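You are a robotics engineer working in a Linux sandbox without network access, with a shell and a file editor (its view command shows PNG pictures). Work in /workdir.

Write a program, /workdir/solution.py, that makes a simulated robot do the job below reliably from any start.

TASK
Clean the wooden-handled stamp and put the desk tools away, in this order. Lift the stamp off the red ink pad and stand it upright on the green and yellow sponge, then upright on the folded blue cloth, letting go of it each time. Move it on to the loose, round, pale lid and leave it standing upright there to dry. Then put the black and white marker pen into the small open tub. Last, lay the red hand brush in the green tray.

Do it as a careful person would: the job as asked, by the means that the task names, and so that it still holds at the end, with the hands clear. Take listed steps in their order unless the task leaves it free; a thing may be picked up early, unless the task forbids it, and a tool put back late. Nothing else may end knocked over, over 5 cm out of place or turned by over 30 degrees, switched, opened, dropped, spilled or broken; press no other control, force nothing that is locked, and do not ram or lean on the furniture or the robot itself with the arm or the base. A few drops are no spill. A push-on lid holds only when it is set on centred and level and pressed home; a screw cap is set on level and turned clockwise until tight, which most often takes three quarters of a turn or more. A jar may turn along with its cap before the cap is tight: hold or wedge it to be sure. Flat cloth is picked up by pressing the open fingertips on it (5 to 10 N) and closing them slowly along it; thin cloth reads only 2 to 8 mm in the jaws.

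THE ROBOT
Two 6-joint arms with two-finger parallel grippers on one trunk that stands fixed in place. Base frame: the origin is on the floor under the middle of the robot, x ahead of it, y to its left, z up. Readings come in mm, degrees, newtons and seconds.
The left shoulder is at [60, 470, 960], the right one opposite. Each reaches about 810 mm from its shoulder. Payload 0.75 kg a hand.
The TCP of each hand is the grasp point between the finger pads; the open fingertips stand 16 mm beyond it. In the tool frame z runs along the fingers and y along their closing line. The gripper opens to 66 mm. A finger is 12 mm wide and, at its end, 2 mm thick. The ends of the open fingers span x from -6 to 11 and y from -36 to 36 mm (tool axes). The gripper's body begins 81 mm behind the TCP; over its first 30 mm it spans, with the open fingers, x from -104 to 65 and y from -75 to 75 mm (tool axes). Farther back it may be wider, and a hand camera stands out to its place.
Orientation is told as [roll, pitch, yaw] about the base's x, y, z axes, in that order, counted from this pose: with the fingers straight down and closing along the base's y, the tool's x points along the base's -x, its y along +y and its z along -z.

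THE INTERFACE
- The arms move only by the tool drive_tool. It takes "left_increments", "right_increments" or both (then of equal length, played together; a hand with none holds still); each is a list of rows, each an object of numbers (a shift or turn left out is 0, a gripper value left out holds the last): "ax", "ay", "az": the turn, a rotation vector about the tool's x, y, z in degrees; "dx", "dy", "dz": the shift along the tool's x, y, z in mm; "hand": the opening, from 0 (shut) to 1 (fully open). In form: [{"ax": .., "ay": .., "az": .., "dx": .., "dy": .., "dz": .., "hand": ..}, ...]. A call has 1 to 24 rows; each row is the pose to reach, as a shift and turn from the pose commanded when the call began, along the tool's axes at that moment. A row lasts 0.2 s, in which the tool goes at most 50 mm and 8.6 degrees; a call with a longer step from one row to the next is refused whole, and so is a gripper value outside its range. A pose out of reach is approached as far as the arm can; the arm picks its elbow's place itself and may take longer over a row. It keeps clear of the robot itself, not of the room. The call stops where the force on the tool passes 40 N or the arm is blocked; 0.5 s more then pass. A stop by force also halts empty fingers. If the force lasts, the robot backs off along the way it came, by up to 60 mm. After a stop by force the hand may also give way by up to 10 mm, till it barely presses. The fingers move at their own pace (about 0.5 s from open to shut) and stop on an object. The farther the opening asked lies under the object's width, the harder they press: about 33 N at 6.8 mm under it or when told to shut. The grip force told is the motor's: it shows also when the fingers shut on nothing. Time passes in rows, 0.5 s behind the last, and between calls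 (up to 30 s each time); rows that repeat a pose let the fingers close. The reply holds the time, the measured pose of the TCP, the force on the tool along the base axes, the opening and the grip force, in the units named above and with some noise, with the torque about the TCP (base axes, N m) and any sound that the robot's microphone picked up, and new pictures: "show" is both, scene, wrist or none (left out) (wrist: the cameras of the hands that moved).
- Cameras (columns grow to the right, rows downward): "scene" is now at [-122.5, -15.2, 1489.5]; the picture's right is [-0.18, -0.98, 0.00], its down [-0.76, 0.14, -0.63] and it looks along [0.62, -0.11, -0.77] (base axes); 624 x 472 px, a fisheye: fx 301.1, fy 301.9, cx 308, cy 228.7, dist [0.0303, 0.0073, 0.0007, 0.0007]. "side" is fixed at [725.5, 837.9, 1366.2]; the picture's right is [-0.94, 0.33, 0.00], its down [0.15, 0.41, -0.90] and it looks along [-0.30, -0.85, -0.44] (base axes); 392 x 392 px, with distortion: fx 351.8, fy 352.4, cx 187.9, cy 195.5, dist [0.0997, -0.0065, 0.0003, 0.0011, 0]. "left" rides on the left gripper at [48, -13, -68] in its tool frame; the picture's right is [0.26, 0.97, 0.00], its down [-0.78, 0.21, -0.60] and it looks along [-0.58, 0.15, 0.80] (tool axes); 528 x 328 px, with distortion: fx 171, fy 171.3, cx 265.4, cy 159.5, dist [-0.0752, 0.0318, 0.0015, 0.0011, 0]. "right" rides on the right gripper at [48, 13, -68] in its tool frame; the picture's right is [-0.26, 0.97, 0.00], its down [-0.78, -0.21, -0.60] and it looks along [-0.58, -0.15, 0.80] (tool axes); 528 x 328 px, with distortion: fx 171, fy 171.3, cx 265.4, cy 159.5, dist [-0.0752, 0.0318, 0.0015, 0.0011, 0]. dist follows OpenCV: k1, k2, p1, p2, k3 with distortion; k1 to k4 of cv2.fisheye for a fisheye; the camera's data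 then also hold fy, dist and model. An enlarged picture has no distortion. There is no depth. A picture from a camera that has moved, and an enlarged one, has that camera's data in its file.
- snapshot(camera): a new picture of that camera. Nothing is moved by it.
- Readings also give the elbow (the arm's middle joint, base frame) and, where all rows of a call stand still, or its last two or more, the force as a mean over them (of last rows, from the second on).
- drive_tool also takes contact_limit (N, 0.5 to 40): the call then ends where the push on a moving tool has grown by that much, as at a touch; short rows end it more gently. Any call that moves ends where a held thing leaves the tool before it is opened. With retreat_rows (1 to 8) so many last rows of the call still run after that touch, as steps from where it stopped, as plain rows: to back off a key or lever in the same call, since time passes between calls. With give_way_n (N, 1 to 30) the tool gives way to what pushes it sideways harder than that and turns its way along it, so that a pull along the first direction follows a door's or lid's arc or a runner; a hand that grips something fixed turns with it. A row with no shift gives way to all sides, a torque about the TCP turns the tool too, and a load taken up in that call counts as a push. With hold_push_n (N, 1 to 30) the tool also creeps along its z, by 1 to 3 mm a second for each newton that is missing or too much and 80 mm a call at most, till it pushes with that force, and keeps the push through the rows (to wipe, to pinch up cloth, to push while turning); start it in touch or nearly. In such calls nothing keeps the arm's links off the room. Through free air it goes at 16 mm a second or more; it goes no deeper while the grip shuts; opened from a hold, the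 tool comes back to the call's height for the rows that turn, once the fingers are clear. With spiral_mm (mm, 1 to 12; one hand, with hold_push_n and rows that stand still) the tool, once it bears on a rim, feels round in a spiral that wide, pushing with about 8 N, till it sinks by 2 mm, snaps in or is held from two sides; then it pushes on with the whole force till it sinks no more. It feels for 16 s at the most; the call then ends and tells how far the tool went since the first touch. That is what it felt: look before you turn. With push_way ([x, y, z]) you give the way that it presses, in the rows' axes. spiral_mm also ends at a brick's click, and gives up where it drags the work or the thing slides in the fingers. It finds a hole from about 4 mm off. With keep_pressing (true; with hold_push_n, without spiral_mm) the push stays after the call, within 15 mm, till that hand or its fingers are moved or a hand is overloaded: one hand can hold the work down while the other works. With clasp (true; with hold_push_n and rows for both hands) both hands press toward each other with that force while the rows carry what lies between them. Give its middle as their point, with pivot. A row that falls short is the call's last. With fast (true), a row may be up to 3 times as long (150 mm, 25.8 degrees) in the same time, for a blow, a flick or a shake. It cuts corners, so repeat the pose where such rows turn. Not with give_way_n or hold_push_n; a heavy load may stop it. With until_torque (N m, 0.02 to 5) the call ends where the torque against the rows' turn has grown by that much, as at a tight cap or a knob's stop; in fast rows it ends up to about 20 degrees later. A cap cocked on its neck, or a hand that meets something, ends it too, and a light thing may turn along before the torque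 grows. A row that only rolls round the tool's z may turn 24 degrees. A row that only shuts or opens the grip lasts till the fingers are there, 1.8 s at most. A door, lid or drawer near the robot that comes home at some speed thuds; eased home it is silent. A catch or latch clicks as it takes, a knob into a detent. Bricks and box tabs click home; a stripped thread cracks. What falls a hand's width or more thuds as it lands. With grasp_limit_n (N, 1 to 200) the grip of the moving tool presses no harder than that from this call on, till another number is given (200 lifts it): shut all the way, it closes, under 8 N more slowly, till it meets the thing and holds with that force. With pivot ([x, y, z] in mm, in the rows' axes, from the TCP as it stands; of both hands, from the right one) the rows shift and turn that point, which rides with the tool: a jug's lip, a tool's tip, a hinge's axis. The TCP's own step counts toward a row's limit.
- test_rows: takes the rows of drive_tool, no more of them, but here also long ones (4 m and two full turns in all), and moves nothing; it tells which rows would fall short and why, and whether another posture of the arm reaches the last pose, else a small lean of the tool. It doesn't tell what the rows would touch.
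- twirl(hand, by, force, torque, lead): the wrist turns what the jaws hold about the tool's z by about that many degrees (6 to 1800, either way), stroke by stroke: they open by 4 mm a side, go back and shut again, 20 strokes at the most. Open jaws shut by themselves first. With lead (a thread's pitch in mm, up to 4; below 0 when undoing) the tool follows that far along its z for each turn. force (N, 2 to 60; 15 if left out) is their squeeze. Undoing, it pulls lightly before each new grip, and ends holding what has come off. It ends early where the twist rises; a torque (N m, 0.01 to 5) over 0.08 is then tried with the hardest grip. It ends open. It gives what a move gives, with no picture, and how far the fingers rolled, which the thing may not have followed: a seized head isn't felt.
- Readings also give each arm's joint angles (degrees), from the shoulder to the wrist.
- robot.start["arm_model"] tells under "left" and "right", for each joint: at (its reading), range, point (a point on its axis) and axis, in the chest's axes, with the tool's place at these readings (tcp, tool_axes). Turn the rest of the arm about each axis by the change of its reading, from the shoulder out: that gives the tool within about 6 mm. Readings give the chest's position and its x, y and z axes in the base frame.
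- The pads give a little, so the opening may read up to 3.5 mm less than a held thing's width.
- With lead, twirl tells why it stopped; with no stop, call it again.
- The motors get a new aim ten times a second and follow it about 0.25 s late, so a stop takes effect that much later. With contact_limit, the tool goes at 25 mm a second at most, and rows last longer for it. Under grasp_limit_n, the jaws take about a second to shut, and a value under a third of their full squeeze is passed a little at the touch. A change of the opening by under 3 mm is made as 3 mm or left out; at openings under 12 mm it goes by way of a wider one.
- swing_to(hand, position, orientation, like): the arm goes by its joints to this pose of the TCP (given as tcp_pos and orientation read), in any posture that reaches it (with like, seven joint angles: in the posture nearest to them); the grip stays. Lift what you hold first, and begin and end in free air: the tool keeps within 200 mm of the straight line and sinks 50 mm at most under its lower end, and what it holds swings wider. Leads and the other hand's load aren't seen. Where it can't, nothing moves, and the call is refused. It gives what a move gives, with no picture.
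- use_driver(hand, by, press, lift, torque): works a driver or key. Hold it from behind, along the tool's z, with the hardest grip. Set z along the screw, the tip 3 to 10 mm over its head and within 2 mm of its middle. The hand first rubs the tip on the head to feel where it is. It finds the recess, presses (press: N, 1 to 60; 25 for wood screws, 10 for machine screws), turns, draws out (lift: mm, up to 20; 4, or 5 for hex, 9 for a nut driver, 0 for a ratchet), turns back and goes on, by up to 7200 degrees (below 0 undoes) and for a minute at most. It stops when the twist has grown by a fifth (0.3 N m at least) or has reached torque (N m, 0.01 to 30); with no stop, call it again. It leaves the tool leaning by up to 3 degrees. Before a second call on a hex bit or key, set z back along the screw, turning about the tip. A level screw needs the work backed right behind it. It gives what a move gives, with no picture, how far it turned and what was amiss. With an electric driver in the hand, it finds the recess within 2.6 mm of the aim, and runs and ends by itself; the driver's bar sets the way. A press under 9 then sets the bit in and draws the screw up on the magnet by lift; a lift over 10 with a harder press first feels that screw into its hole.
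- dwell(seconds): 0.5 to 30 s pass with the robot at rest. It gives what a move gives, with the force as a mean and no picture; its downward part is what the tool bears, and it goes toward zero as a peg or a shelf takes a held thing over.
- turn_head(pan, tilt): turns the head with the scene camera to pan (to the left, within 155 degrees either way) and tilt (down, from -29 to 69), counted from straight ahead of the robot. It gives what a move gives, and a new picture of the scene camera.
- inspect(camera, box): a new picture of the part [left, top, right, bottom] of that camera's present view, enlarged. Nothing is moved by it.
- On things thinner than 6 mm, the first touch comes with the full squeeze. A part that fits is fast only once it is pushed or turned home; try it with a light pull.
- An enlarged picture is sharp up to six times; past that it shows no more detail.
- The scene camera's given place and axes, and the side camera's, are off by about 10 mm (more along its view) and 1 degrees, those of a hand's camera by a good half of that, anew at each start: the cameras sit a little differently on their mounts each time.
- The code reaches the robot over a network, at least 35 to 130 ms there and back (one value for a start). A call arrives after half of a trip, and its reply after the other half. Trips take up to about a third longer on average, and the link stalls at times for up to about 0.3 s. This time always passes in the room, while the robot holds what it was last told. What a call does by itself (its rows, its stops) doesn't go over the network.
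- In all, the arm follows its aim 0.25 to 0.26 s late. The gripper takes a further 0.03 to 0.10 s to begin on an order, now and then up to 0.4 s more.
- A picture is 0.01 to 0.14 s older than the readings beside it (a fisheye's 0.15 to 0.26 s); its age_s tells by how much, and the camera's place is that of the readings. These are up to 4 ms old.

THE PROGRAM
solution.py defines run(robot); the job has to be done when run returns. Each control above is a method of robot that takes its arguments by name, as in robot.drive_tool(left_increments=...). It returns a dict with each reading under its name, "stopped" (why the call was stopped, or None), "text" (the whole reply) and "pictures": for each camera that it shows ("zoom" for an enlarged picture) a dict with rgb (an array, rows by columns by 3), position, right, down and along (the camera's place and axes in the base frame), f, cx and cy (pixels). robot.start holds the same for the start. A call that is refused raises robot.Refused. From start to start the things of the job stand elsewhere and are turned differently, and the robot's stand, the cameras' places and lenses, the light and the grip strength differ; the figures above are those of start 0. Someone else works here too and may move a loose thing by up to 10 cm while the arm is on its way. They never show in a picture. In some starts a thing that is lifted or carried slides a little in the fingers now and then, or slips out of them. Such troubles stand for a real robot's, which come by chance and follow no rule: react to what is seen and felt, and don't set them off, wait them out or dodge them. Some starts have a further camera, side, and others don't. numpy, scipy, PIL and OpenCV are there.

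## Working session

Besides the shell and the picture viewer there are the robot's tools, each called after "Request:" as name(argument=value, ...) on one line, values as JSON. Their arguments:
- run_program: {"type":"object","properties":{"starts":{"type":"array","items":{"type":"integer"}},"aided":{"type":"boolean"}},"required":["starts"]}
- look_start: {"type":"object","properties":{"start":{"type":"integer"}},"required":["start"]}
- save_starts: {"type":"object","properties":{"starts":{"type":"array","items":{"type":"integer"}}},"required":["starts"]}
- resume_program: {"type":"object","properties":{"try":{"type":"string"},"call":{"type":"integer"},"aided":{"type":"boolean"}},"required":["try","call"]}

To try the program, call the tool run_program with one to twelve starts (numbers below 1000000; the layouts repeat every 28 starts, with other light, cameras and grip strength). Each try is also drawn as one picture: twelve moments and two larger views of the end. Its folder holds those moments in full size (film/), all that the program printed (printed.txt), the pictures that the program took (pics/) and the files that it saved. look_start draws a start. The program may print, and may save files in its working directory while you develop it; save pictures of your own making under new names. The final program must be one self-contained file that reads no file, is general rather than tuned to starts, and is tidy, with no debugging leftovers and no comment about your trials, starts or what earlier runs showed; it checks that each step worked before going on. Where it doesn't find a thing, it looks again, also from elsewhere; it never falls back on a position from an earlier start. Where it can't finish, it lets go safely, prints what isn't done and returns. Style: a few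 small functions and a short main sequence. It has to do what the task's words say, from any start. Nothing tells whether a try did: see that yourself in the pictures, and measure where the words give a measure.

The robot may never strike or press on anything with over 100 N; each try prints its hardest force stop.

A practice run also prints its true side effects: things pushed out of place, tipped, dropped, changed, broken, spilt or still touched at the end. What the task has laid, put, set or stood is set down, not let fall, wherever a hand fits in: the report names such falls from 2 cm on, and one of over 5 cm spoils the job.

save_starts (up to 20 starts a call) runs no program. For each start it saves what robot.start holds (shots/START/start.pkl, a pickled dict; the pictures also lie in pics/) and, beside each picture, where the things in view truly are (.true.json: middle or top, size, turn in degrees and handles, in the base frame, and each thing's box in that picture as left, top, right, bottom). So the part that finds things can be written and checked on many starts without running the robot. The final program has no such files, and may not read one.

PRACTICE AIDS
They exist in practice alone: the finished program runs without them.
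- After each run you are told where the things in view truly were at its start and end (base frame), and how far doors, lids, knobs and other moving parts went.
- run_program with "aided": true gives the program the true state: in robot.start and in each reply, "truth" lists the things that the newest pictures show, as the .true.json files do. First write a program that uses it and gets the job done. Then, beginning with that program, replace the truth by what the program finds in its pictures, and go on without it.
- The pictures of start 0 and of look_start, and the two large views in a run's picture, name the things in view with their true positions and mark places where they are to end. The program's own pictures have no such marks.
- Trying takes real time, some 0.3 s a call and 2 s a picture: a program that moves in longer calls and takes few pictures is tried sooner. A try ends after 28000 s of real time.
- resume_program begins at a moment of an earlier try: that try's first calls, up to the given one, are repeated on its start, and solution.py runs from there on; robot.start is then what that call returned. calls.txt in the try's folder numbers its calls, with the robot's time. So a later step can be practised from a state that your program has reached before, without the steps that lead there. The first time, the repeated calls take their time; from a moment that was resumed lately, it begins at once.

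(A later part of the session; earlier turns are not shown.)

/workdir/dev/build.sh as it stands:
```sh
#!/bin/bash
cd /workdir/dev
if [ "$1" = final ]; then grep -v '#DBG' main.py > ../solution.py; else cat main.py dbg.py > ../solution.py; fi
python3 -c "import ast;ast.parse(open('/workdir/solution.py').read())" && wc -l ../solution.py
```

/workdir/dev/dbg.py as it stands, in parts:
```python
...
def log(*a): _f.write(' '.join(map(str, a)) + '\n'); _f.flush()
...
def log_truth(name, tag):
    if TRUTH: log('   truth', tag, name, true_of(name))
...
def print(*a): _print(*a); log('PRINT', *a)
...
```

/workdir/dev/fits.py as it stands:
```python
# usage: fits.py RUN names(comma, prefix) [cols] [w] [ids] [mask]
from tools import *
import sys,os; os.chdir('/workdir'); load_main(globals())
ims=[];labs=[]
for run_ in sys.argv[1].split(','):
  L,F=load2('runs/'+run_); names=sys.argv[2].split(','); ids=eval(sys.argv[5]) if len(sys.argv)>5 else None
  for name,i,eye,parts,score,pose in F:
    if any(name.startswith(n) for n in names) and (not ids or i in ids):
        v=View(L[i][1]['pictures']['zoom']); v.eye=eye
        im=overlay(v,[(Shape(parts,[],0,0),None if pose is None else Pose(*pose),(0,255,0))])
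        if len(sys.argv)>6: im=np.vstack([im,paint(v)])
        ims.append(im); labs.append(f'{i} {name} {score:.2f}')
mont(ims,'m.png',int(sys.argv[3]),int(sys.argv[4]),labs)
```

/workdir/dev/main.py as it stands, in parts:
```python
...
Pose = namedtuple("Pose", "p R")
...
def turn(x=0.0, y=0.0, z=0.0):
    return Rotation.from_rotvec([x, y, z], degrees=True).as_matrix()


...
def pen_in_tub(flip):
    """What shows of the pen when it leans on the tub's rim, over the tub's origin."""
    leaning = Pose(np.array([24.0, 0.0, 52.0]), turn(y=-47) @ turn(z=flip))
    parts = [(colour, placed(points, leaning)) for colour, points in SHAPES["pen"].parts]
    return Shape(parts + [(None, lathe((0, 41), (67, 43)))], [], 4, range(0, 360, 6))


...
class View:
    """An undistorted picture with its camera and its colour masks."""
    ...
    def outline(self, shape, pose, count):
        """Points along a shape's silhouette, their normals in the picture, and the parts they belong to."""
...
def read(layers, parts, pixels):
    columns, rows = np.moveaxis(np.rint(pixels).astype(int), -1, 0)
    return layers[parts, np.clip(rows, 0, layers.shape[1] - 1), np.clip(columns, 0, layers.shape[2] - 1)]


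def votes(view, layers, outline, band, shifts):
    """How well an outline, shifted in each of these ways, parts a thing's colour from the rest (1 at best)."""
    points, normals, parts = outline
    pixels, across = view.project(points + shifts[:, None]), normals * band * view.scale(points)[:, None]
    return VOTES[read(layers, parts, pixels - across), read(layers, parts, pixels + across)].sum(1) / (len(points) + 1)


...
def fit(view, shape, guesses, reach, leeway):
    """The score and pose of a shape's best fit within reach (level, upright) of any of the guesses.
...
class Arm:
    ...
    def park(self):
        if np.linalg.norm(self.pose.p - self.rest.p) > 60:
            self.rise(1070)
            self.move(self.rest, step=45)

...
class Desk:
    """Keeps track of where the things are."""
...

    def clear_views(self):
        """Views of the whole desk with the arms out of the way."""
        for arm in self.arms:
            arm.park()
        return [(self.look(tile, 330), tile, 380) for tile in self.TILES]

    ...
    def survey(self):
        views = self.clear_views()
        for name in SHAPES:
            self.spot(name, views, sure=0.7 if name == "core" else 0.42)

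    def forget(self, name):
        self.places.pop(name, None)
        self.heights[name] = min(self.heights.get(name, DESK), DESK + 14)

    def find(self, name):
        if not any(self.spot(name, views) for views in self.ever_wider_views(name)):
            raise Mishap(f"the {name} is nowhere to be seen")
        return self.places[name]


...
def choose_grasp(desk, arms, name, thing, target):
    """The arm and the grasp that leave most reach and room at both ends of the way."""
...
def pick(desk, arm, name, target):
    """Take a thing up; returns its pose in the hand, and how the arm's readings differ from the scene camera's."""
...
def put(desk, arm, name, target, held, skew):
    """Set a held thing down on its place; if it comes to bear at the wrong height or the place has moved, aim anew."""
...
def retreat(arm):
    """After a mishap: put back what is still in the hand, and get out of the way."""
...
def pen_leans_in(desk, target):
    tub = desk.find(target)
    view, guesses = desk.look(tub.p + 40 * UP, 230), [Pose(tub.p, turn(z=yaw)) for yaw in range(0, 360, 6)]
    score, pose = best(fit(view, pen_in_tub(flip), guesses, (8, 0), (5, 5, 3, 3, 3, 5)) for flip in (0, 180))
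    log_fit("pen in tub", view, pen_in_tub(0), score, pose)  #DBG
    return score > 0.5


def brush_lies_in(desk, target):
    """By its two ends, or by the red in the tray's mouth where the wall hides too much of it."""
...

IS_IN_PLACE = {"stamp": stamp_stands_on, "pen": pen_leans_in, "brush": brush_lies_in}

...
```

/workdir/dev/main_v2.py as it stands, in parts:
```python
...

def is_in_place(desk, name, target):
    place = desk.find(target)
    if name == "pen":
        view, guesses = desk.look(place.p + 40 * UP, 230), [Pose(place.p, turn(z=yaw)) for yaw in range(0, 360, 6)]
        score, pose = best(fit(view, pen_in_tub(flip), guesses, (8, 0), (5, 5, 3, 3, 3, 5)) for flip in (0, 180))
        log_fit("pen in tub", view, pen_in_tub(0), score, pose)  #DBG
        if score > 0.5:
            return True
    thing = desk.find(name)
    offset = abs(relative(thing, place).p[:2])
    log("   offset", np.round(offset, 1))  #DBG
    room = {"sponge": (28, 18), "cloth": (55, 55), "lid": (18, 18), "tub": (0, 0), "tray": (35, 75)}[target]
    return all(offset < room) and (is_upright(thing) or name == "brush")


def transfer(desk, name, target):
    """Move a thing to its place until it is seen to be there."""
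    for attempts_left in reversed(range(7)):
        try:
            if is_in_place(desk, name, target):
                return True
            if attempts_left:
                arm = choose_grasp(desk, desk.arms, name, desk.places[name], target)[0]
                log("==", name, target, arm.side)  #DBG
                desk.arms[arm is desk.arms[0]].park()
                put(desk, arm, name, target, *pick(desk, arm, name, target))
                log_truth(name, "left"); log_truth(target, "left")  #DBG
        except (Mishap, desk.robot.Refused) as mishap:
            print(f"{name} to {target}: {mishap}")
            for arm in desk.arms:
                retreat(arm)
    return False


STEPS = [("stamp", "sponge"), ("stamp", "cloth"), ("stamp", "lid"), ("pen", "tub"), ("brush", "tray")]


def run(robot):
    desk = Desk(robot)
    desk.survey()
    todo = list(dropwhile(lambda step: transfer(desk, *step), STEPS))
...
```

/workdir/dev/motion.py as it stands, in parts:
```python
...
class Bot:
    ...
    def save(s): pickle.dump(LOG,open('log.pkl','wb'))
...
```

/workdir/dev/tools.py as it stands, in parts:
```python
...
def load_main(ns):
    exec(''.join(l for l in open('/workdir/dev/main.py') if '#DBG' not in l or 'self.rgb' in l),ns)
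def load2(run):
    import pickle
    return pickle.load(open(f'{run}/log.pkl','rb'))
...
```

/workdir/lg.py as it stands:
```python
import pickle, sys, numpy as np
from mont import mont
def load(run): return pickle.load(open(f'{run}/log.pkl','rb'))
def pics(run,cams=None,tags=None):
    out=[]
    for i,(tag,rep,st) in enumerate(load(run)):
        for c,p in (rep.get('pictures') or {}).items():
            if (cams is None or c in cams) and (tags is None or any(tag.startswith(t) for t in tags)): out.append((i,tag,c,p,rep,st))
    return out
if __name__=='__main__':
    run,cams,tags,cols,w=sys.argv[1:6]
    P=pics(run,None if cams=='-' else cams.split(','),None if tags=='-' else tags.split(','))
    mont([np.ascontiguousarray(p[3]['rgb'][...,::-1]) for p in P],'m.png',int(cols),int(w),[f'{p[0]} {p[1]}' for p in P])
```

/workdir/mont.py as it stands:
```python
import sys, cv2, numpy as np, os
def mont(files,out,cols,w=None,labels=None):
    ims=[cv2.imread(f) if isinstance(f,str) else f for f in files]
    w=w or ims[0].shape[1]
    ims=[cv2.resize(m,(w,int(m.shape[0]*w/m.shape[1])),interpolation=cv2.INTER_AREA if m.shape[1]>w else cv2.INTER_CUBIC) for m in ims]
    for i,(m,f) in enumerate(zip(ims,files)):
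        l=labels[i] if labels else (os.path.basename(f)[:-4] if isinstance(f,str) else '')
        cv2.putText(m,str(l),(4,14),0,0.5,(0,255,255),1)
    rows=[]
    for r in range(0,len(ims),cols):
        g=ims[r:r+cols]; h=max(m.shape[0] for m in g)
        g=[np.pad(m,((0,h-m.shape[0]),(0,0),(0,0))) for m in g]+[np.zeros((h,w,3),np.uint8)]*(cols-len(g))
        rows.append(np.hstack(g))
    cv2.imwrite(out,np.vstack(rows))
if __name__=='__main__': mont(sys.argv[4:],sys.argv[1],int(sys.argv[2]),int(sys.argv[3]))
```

View /workdir/runs/018_start9/film.png

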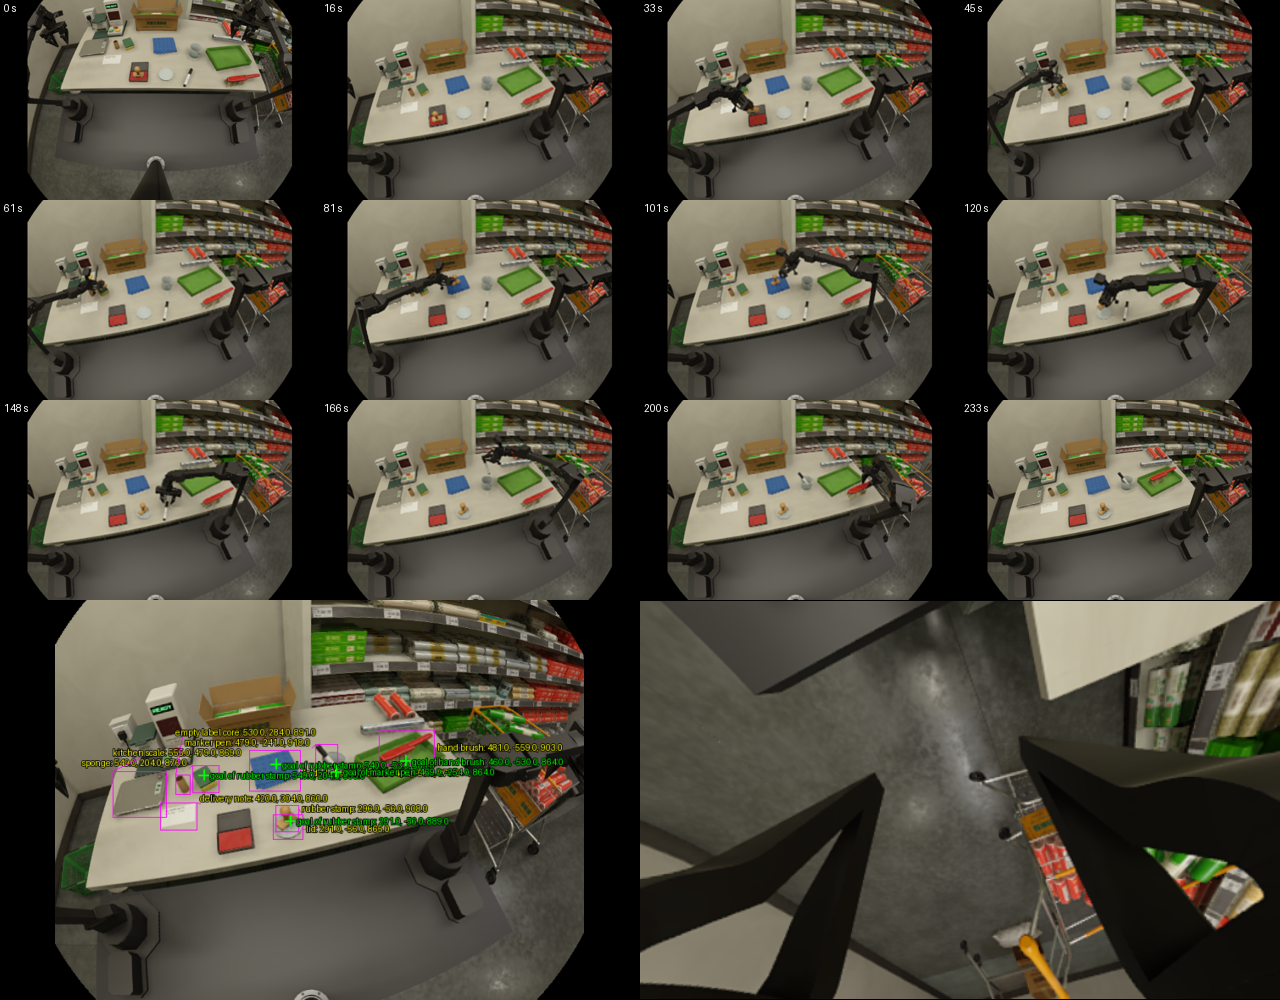

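```bash
cd /workdir && for r in runs/01[348]*; do echo $r $(grep -h '^==\|pen in tub' $r/dbg.txt | awk '{if($1=="==") printf "%s>%s ", $2,$3; else printf "(%s) ", $5}'); done; python3 dev/fits.py 018_start13 "pen in tub" 3 330; cp m.png m2.png; python3 dev/fits.py 018_start1 "pen in tub" 3 330; python3 -c "
from PIL import Image
a,b=Image.open('m.png'),Image.open('m2.png'); c=Image.new('RGB',(max(a.width,b.width),a.height+b.height)); c.paste(a,(0,0)); c.paste(b,(0,a.height)); c.save('m.png')"
```

```text
runs/013_start0 stamp>sponge stamp>cloth stamp>lid (0.00) pen>tub (0.98) brush>tray brush>tray
runs/013_start10 stamp>sponge stamp>cloth stamp>lid (0.00) pen>tub (0.98) brush>tray (0.98)
runs/013_start12 stamp>sponge stamp>cloth stamp>lid (0.00) pen>tub (0.98) brush>tray (0.98)
runs/013_start3 stamp>sponge stamp>cloth stamp>lid (0.00) pen>tub (0.98) brush>tray (0.98)
runs/013_start7 stamp>sponge stamp>cloth stamp>lid (0.00) pen>tub (0.00) pen>tub (0.88) brush>tray (0.88)
runs/013_start8 stamp>sponge stamp>cloth stamp>lid (0.00) pen>tub (0.00) pen>tub (0.98) brush>tray (0.98)
runs/014_start0 stamp>sponge stamp>cloth stamp>lid (0.00) pen>tub (0.00) pen>tub (0.92) brush>tray (0.89)
runs/014_start11 stamp>sponge stamp>cloth stamp>lid (0.00) pen>tub (0.98) brush>tray (0.98)
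runs/014_start14 stamp>sponge stamp>cloth stamp>lid (0.91) brush>tray (0.00) pen>tub (0.98)
runs/014_start16 stamp>sponge stamp>cloth stamp>lid (0.00) pen>tub (0.98) brush>tray (0.98)
runs/014_start17 stamp>sponge stamp>cloth stamp>lid (0.00) pen>tub (0.98) brush>tray (0.98)
runs/014_start18 stamp>sponge stamp>cloth stamp>lid (0.00) pen>tub (0.95) brush>tray (0.98)
runs/014_start19 stamp>sponge stamp>cloth stamp>lid (0.00) pen>tub (0.00) pen>tub (0.98) brush>tray (0.98)
runs/014_start36 stamp>sponge stamp>cloth stamp>lid (0.00) pen>tub (0.98) brush>tray (0.98)
runs/014_start4 stamp>sponge stamp>cloth stamp>lid (0.00) pen>tub (0.93) brush>tray (0.93)
runs/014_start9 stamp>sponge stamp>cloth stamp>cloth stamp>cloth stamp>cloth stamp>cloth stamp>cloth
runs/018_start1 stamp>sponge stamp>cloth stamp>lid (0.59) brush>tray (0.00) pen>tub (0.98)
runs/018_start13 stamp>sponge stamp>cloth stamp>lid (0.55) brush>tray (0.00) pen>tub (0.98)
runs/018_start15 stamp>sponge stamp>cloth stamp>lid (0.00) pen>tub (0.93) brush>tray (0.93)
runs/018_start2 stamp>sponge stamp>cloth stamp>lid (0.00) pen>tub (0.98) brush>tray (0.98)
runs/018_start20 stamp>sponge stamp>cloth stamp>lid (0.00) pen>tub (0.98) brush>tray (0.98)
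runs/018_start5 stamp>sponge stamp>cloth stamp>lid (0.00) pen>tub (0.98) brush>tray (0.98)
runs/018_start6 stamp>sponge stamp>cloth stamp>lid (0.00) pen>tub (0.98) brush>tray (0.98)
runs/018_start9 stamp>sponge stamp>cloth stamp>lid (0.00) pen>tub (0.98) brush>tray (0.98)
```

View /workdir/m.png

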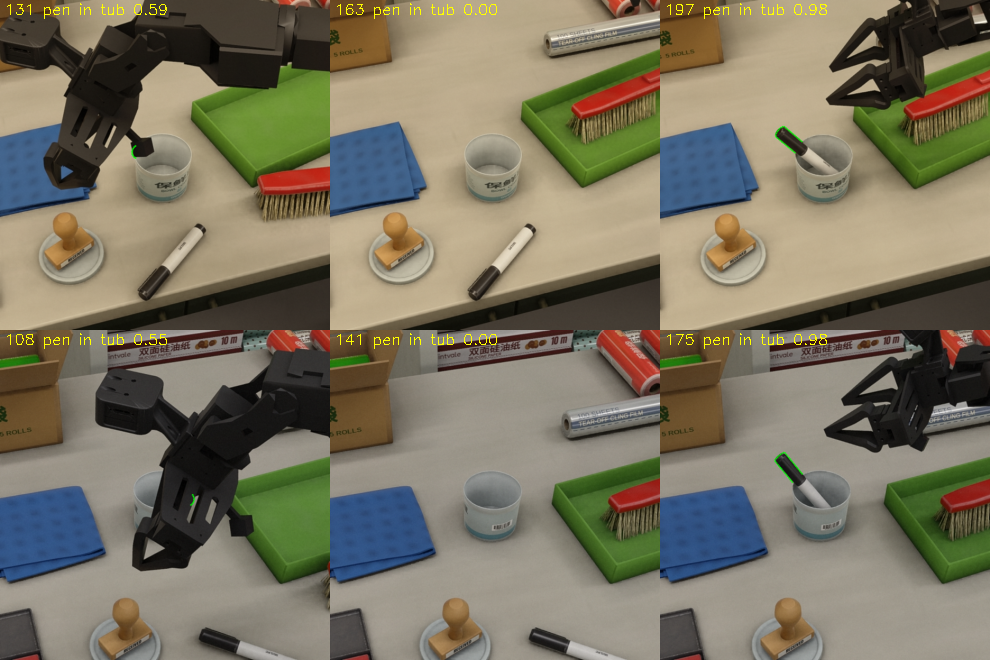

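```bash
cd /workdir/dev && python3 - <<'E'
s=open('main.py').read()
def rep(a,b):
    global s
    assert s.count(a)==1,(a,s.count(a))
    s=s.replace(a,b)
rep(".sum(1) / (len(points) + 1)",".sum(1) / (len(points) + 5)")
rep('''    def clear_views(self):
        """Views of the whole desk with the arms out of the way."""
        for arm in self.arms:
            arm.park()
''','''    def park_arms(self):
        for arm in self.arms:
            arm.park()

    def clear_views(self):
        """Views of the whole desk with the arms out of the way."""
        self.park_arms()
''')
rep('''    tub = desk.find(target)
    view, guesses''','''    desk.park_arms()  # they are as black as its cap
    tub = desk.find(target)
    view, guesses''')
rep("    return score > 0.5\n\n\ndef brush_lies_in","    return score > 0.6\n\n\ndef brush_lies_in")
i=s.index('IS_IN_PLACE = {')
s=s[:i]+'''def is_in_place(desk, name, target):
    try:
        return {"stamp": stamp_stands_on, "pen": pen_leans_in, "brush": brush_lies_in}[name](desk, target)
    except Mishap:
        return False


def transfer(desk, name, target):
    """Move a thing to its place, again if need be, until it is seen to be there."""
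    for _ in range(6):
        try:
            desk.find(target)
            arm = choose_grasp(desk, desk.arms, name, desk.find(name), target)[0]
            log("==", name, target, arm.side)  #DBG
            desk.arms[arm is desk.arms[0]].park()
            put(desk, arm, name, target, *pick(desk, arm, name, target))
            log_truth(name, "left"); log_truth(target, "left")  #DBG
        except (Mishap, desk.robot.Refused) as mishap:
            print(f"{name} to {target}: {mishap}")
            desk.forget(name)
            for arm in desk.arms:
                retreat(arm)
        if is_in_place(desk, name, target):
            print(f"The {name} is {'on' if name == 'stamp' else 'in'} the {target}.")
            return True
    return False


STEPS = [("stamp", "sponge"), ("stamp", "cloth"), ("stamp", "lid"), ("pen", "tub"), ("brush", "tray")]


def run(robot):
    desk = Desk(robot)
    desk.survey()
    todo = list(dropwhile(lambda step: transfer(desk, *step), STEPS))
    if not todo:
        todo = [step for step in STEPS[2:] if not (is_in_place(desk, *step) or transfer(desk, *step))]  # these must still hold
    desk.park_arms()
    print("Not done: " + ", ".join(f"{name} to {target}" for name, target in todo) if todo else "Done.")
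'''
open('main.py','w').write(s)
E
cat > t_pen.py <<'E'
from tools import *
import os,glob; os.chdir('/workdir'); load_main(globals())
out=[]
for r in sorted(glob.glob('runs/01[348]_start*')):
    L,F=load2(r); tub=None; row=[]
    for name,i,eye,parts,score,pose in F:
        if name=='tub' and score>0.25: tub=Pose(*pose)
        if name=='pen in tub':
            view=View(L[i][1]['pictures']['zoom']); guesses=[Pose(tub.p, turn(z=yaw)) for yaw in range(0, 360, 6)]
            s,p,fl=max(((*fit(view, pen_in_tub(flip), guesses, (8, 0), (5, 5, 3, 3, 3, 5)),flip) for flip in (0, 180)),key=lambda a:a[0])
            row.append(f'{score:.2f}>{s:.2f}/n{len(view.outline(pen_in_tub(fl),p,300)[0])}')
    print(r[5:],*row)
E
python3 t_pen.py
```

```text
013_start0 0.00>0.00/n0 0.98>0.90/n45
013_start10 0.00>0.00/n0 0.98>0.90/n44 0.98>0.90/n44
013_start12 0.00>0.00/n0 0.98>0.90/n44 0.98>0.90/n44
013_start3 0.00>0.00/n0 0.98>0.90/n46 0.98>0.90/n46
013_start7 0.00>0.00/n0 0.00>0.00/n0 0.88>0.81/n42 0.88>0.81/n42
013_start8 0.00>0.00/n0 0.00>0.00/n0 0.98>0.90/n45 0.98>0.90/n45
014_start0 0.00>0.00/n0 0.00>0.00/n0 0.92>0.84/n43 0.89>0.81/n43
014_start11 0.00>0.00/n0 0.98>0.90/n44 0.98>0.90/n44
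014_start14 0.91>0.67/n10 0.00>0.00/n0 0.98>0.90/n44
014_start16 0.00>0.00/n0 0.98>0.90/n44 0.98>0.90/n44
014_start17 0.00>0.00/n0 0.98>0.90/n44 0.98>0.90/n44
014_start18 0.00>0.00/n0 0.95>0.88/n47 0.98>0.90/n47
014_start19 0.00>0.00/n0 0.00>0.00/n0 0.98>0.90/n44 0.98>0.90/n44
014_start36 0.00>0.00/n0 0.98>0.90/n45 0.98>0.90/n45
014_start4 0.00>0.00/n0 0.93>0.85/n41 0.93>0.85/n42
014_start9
018_start1 0.59>0.44/n11 0.00>0.00/n0 0.98>0.89/n41
018_start13 0.55>0.41/n10 0.00>0.00/n0 0.98>0.90/n45
018_start15 0.00>0.00/n0 0.93>0.85/n42 0.93>0.85/n42
018_start2 0.00>0.00/n0 0.98>0.90/n44 0.98>0.90/n44
018_start20 0.00>0.00/n0 0.98>0.90/n45 0.98>0.90/n45
018_start5 0.00>0.00/n0 0.98>0.90/n44 0.98>0.90/n44
018_start6 0.00>0.00/n0 0.98>0.89/n42 0.98>0.89/n42
018_start9 0.00>0.00/n0 0.98>0.90/n44 0.98>0.90/n44
```

```bash
cd /workdir && dev/build.sh && cat > dev/sum.sh <<'E'
#!/bin/bash
# sum.sh RUN : order of steps, the stamp's true rests, mishaps
for r in /workdir/runs/$1_*; do echo "${r##*start}:" $(grep -h '^==\|truth left\|PRINT\|STOP\|Error' $r/dbg.txt | grep -v 'PRINT The\|left sponge\|left cloth\|left lid\|left tub\|left tray' | sed -E 's/truth left [a-z]+//; s/\.0([],)])/\1/g; s/== [a-z]+ //; s/ left/ L/; s/ right/ R/; s/[(),]//g' | cut -c1-70 | tr '\n' ';'); done
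E
chmod +x dev/sum.sh
```

```text
866 ../solution.py
```

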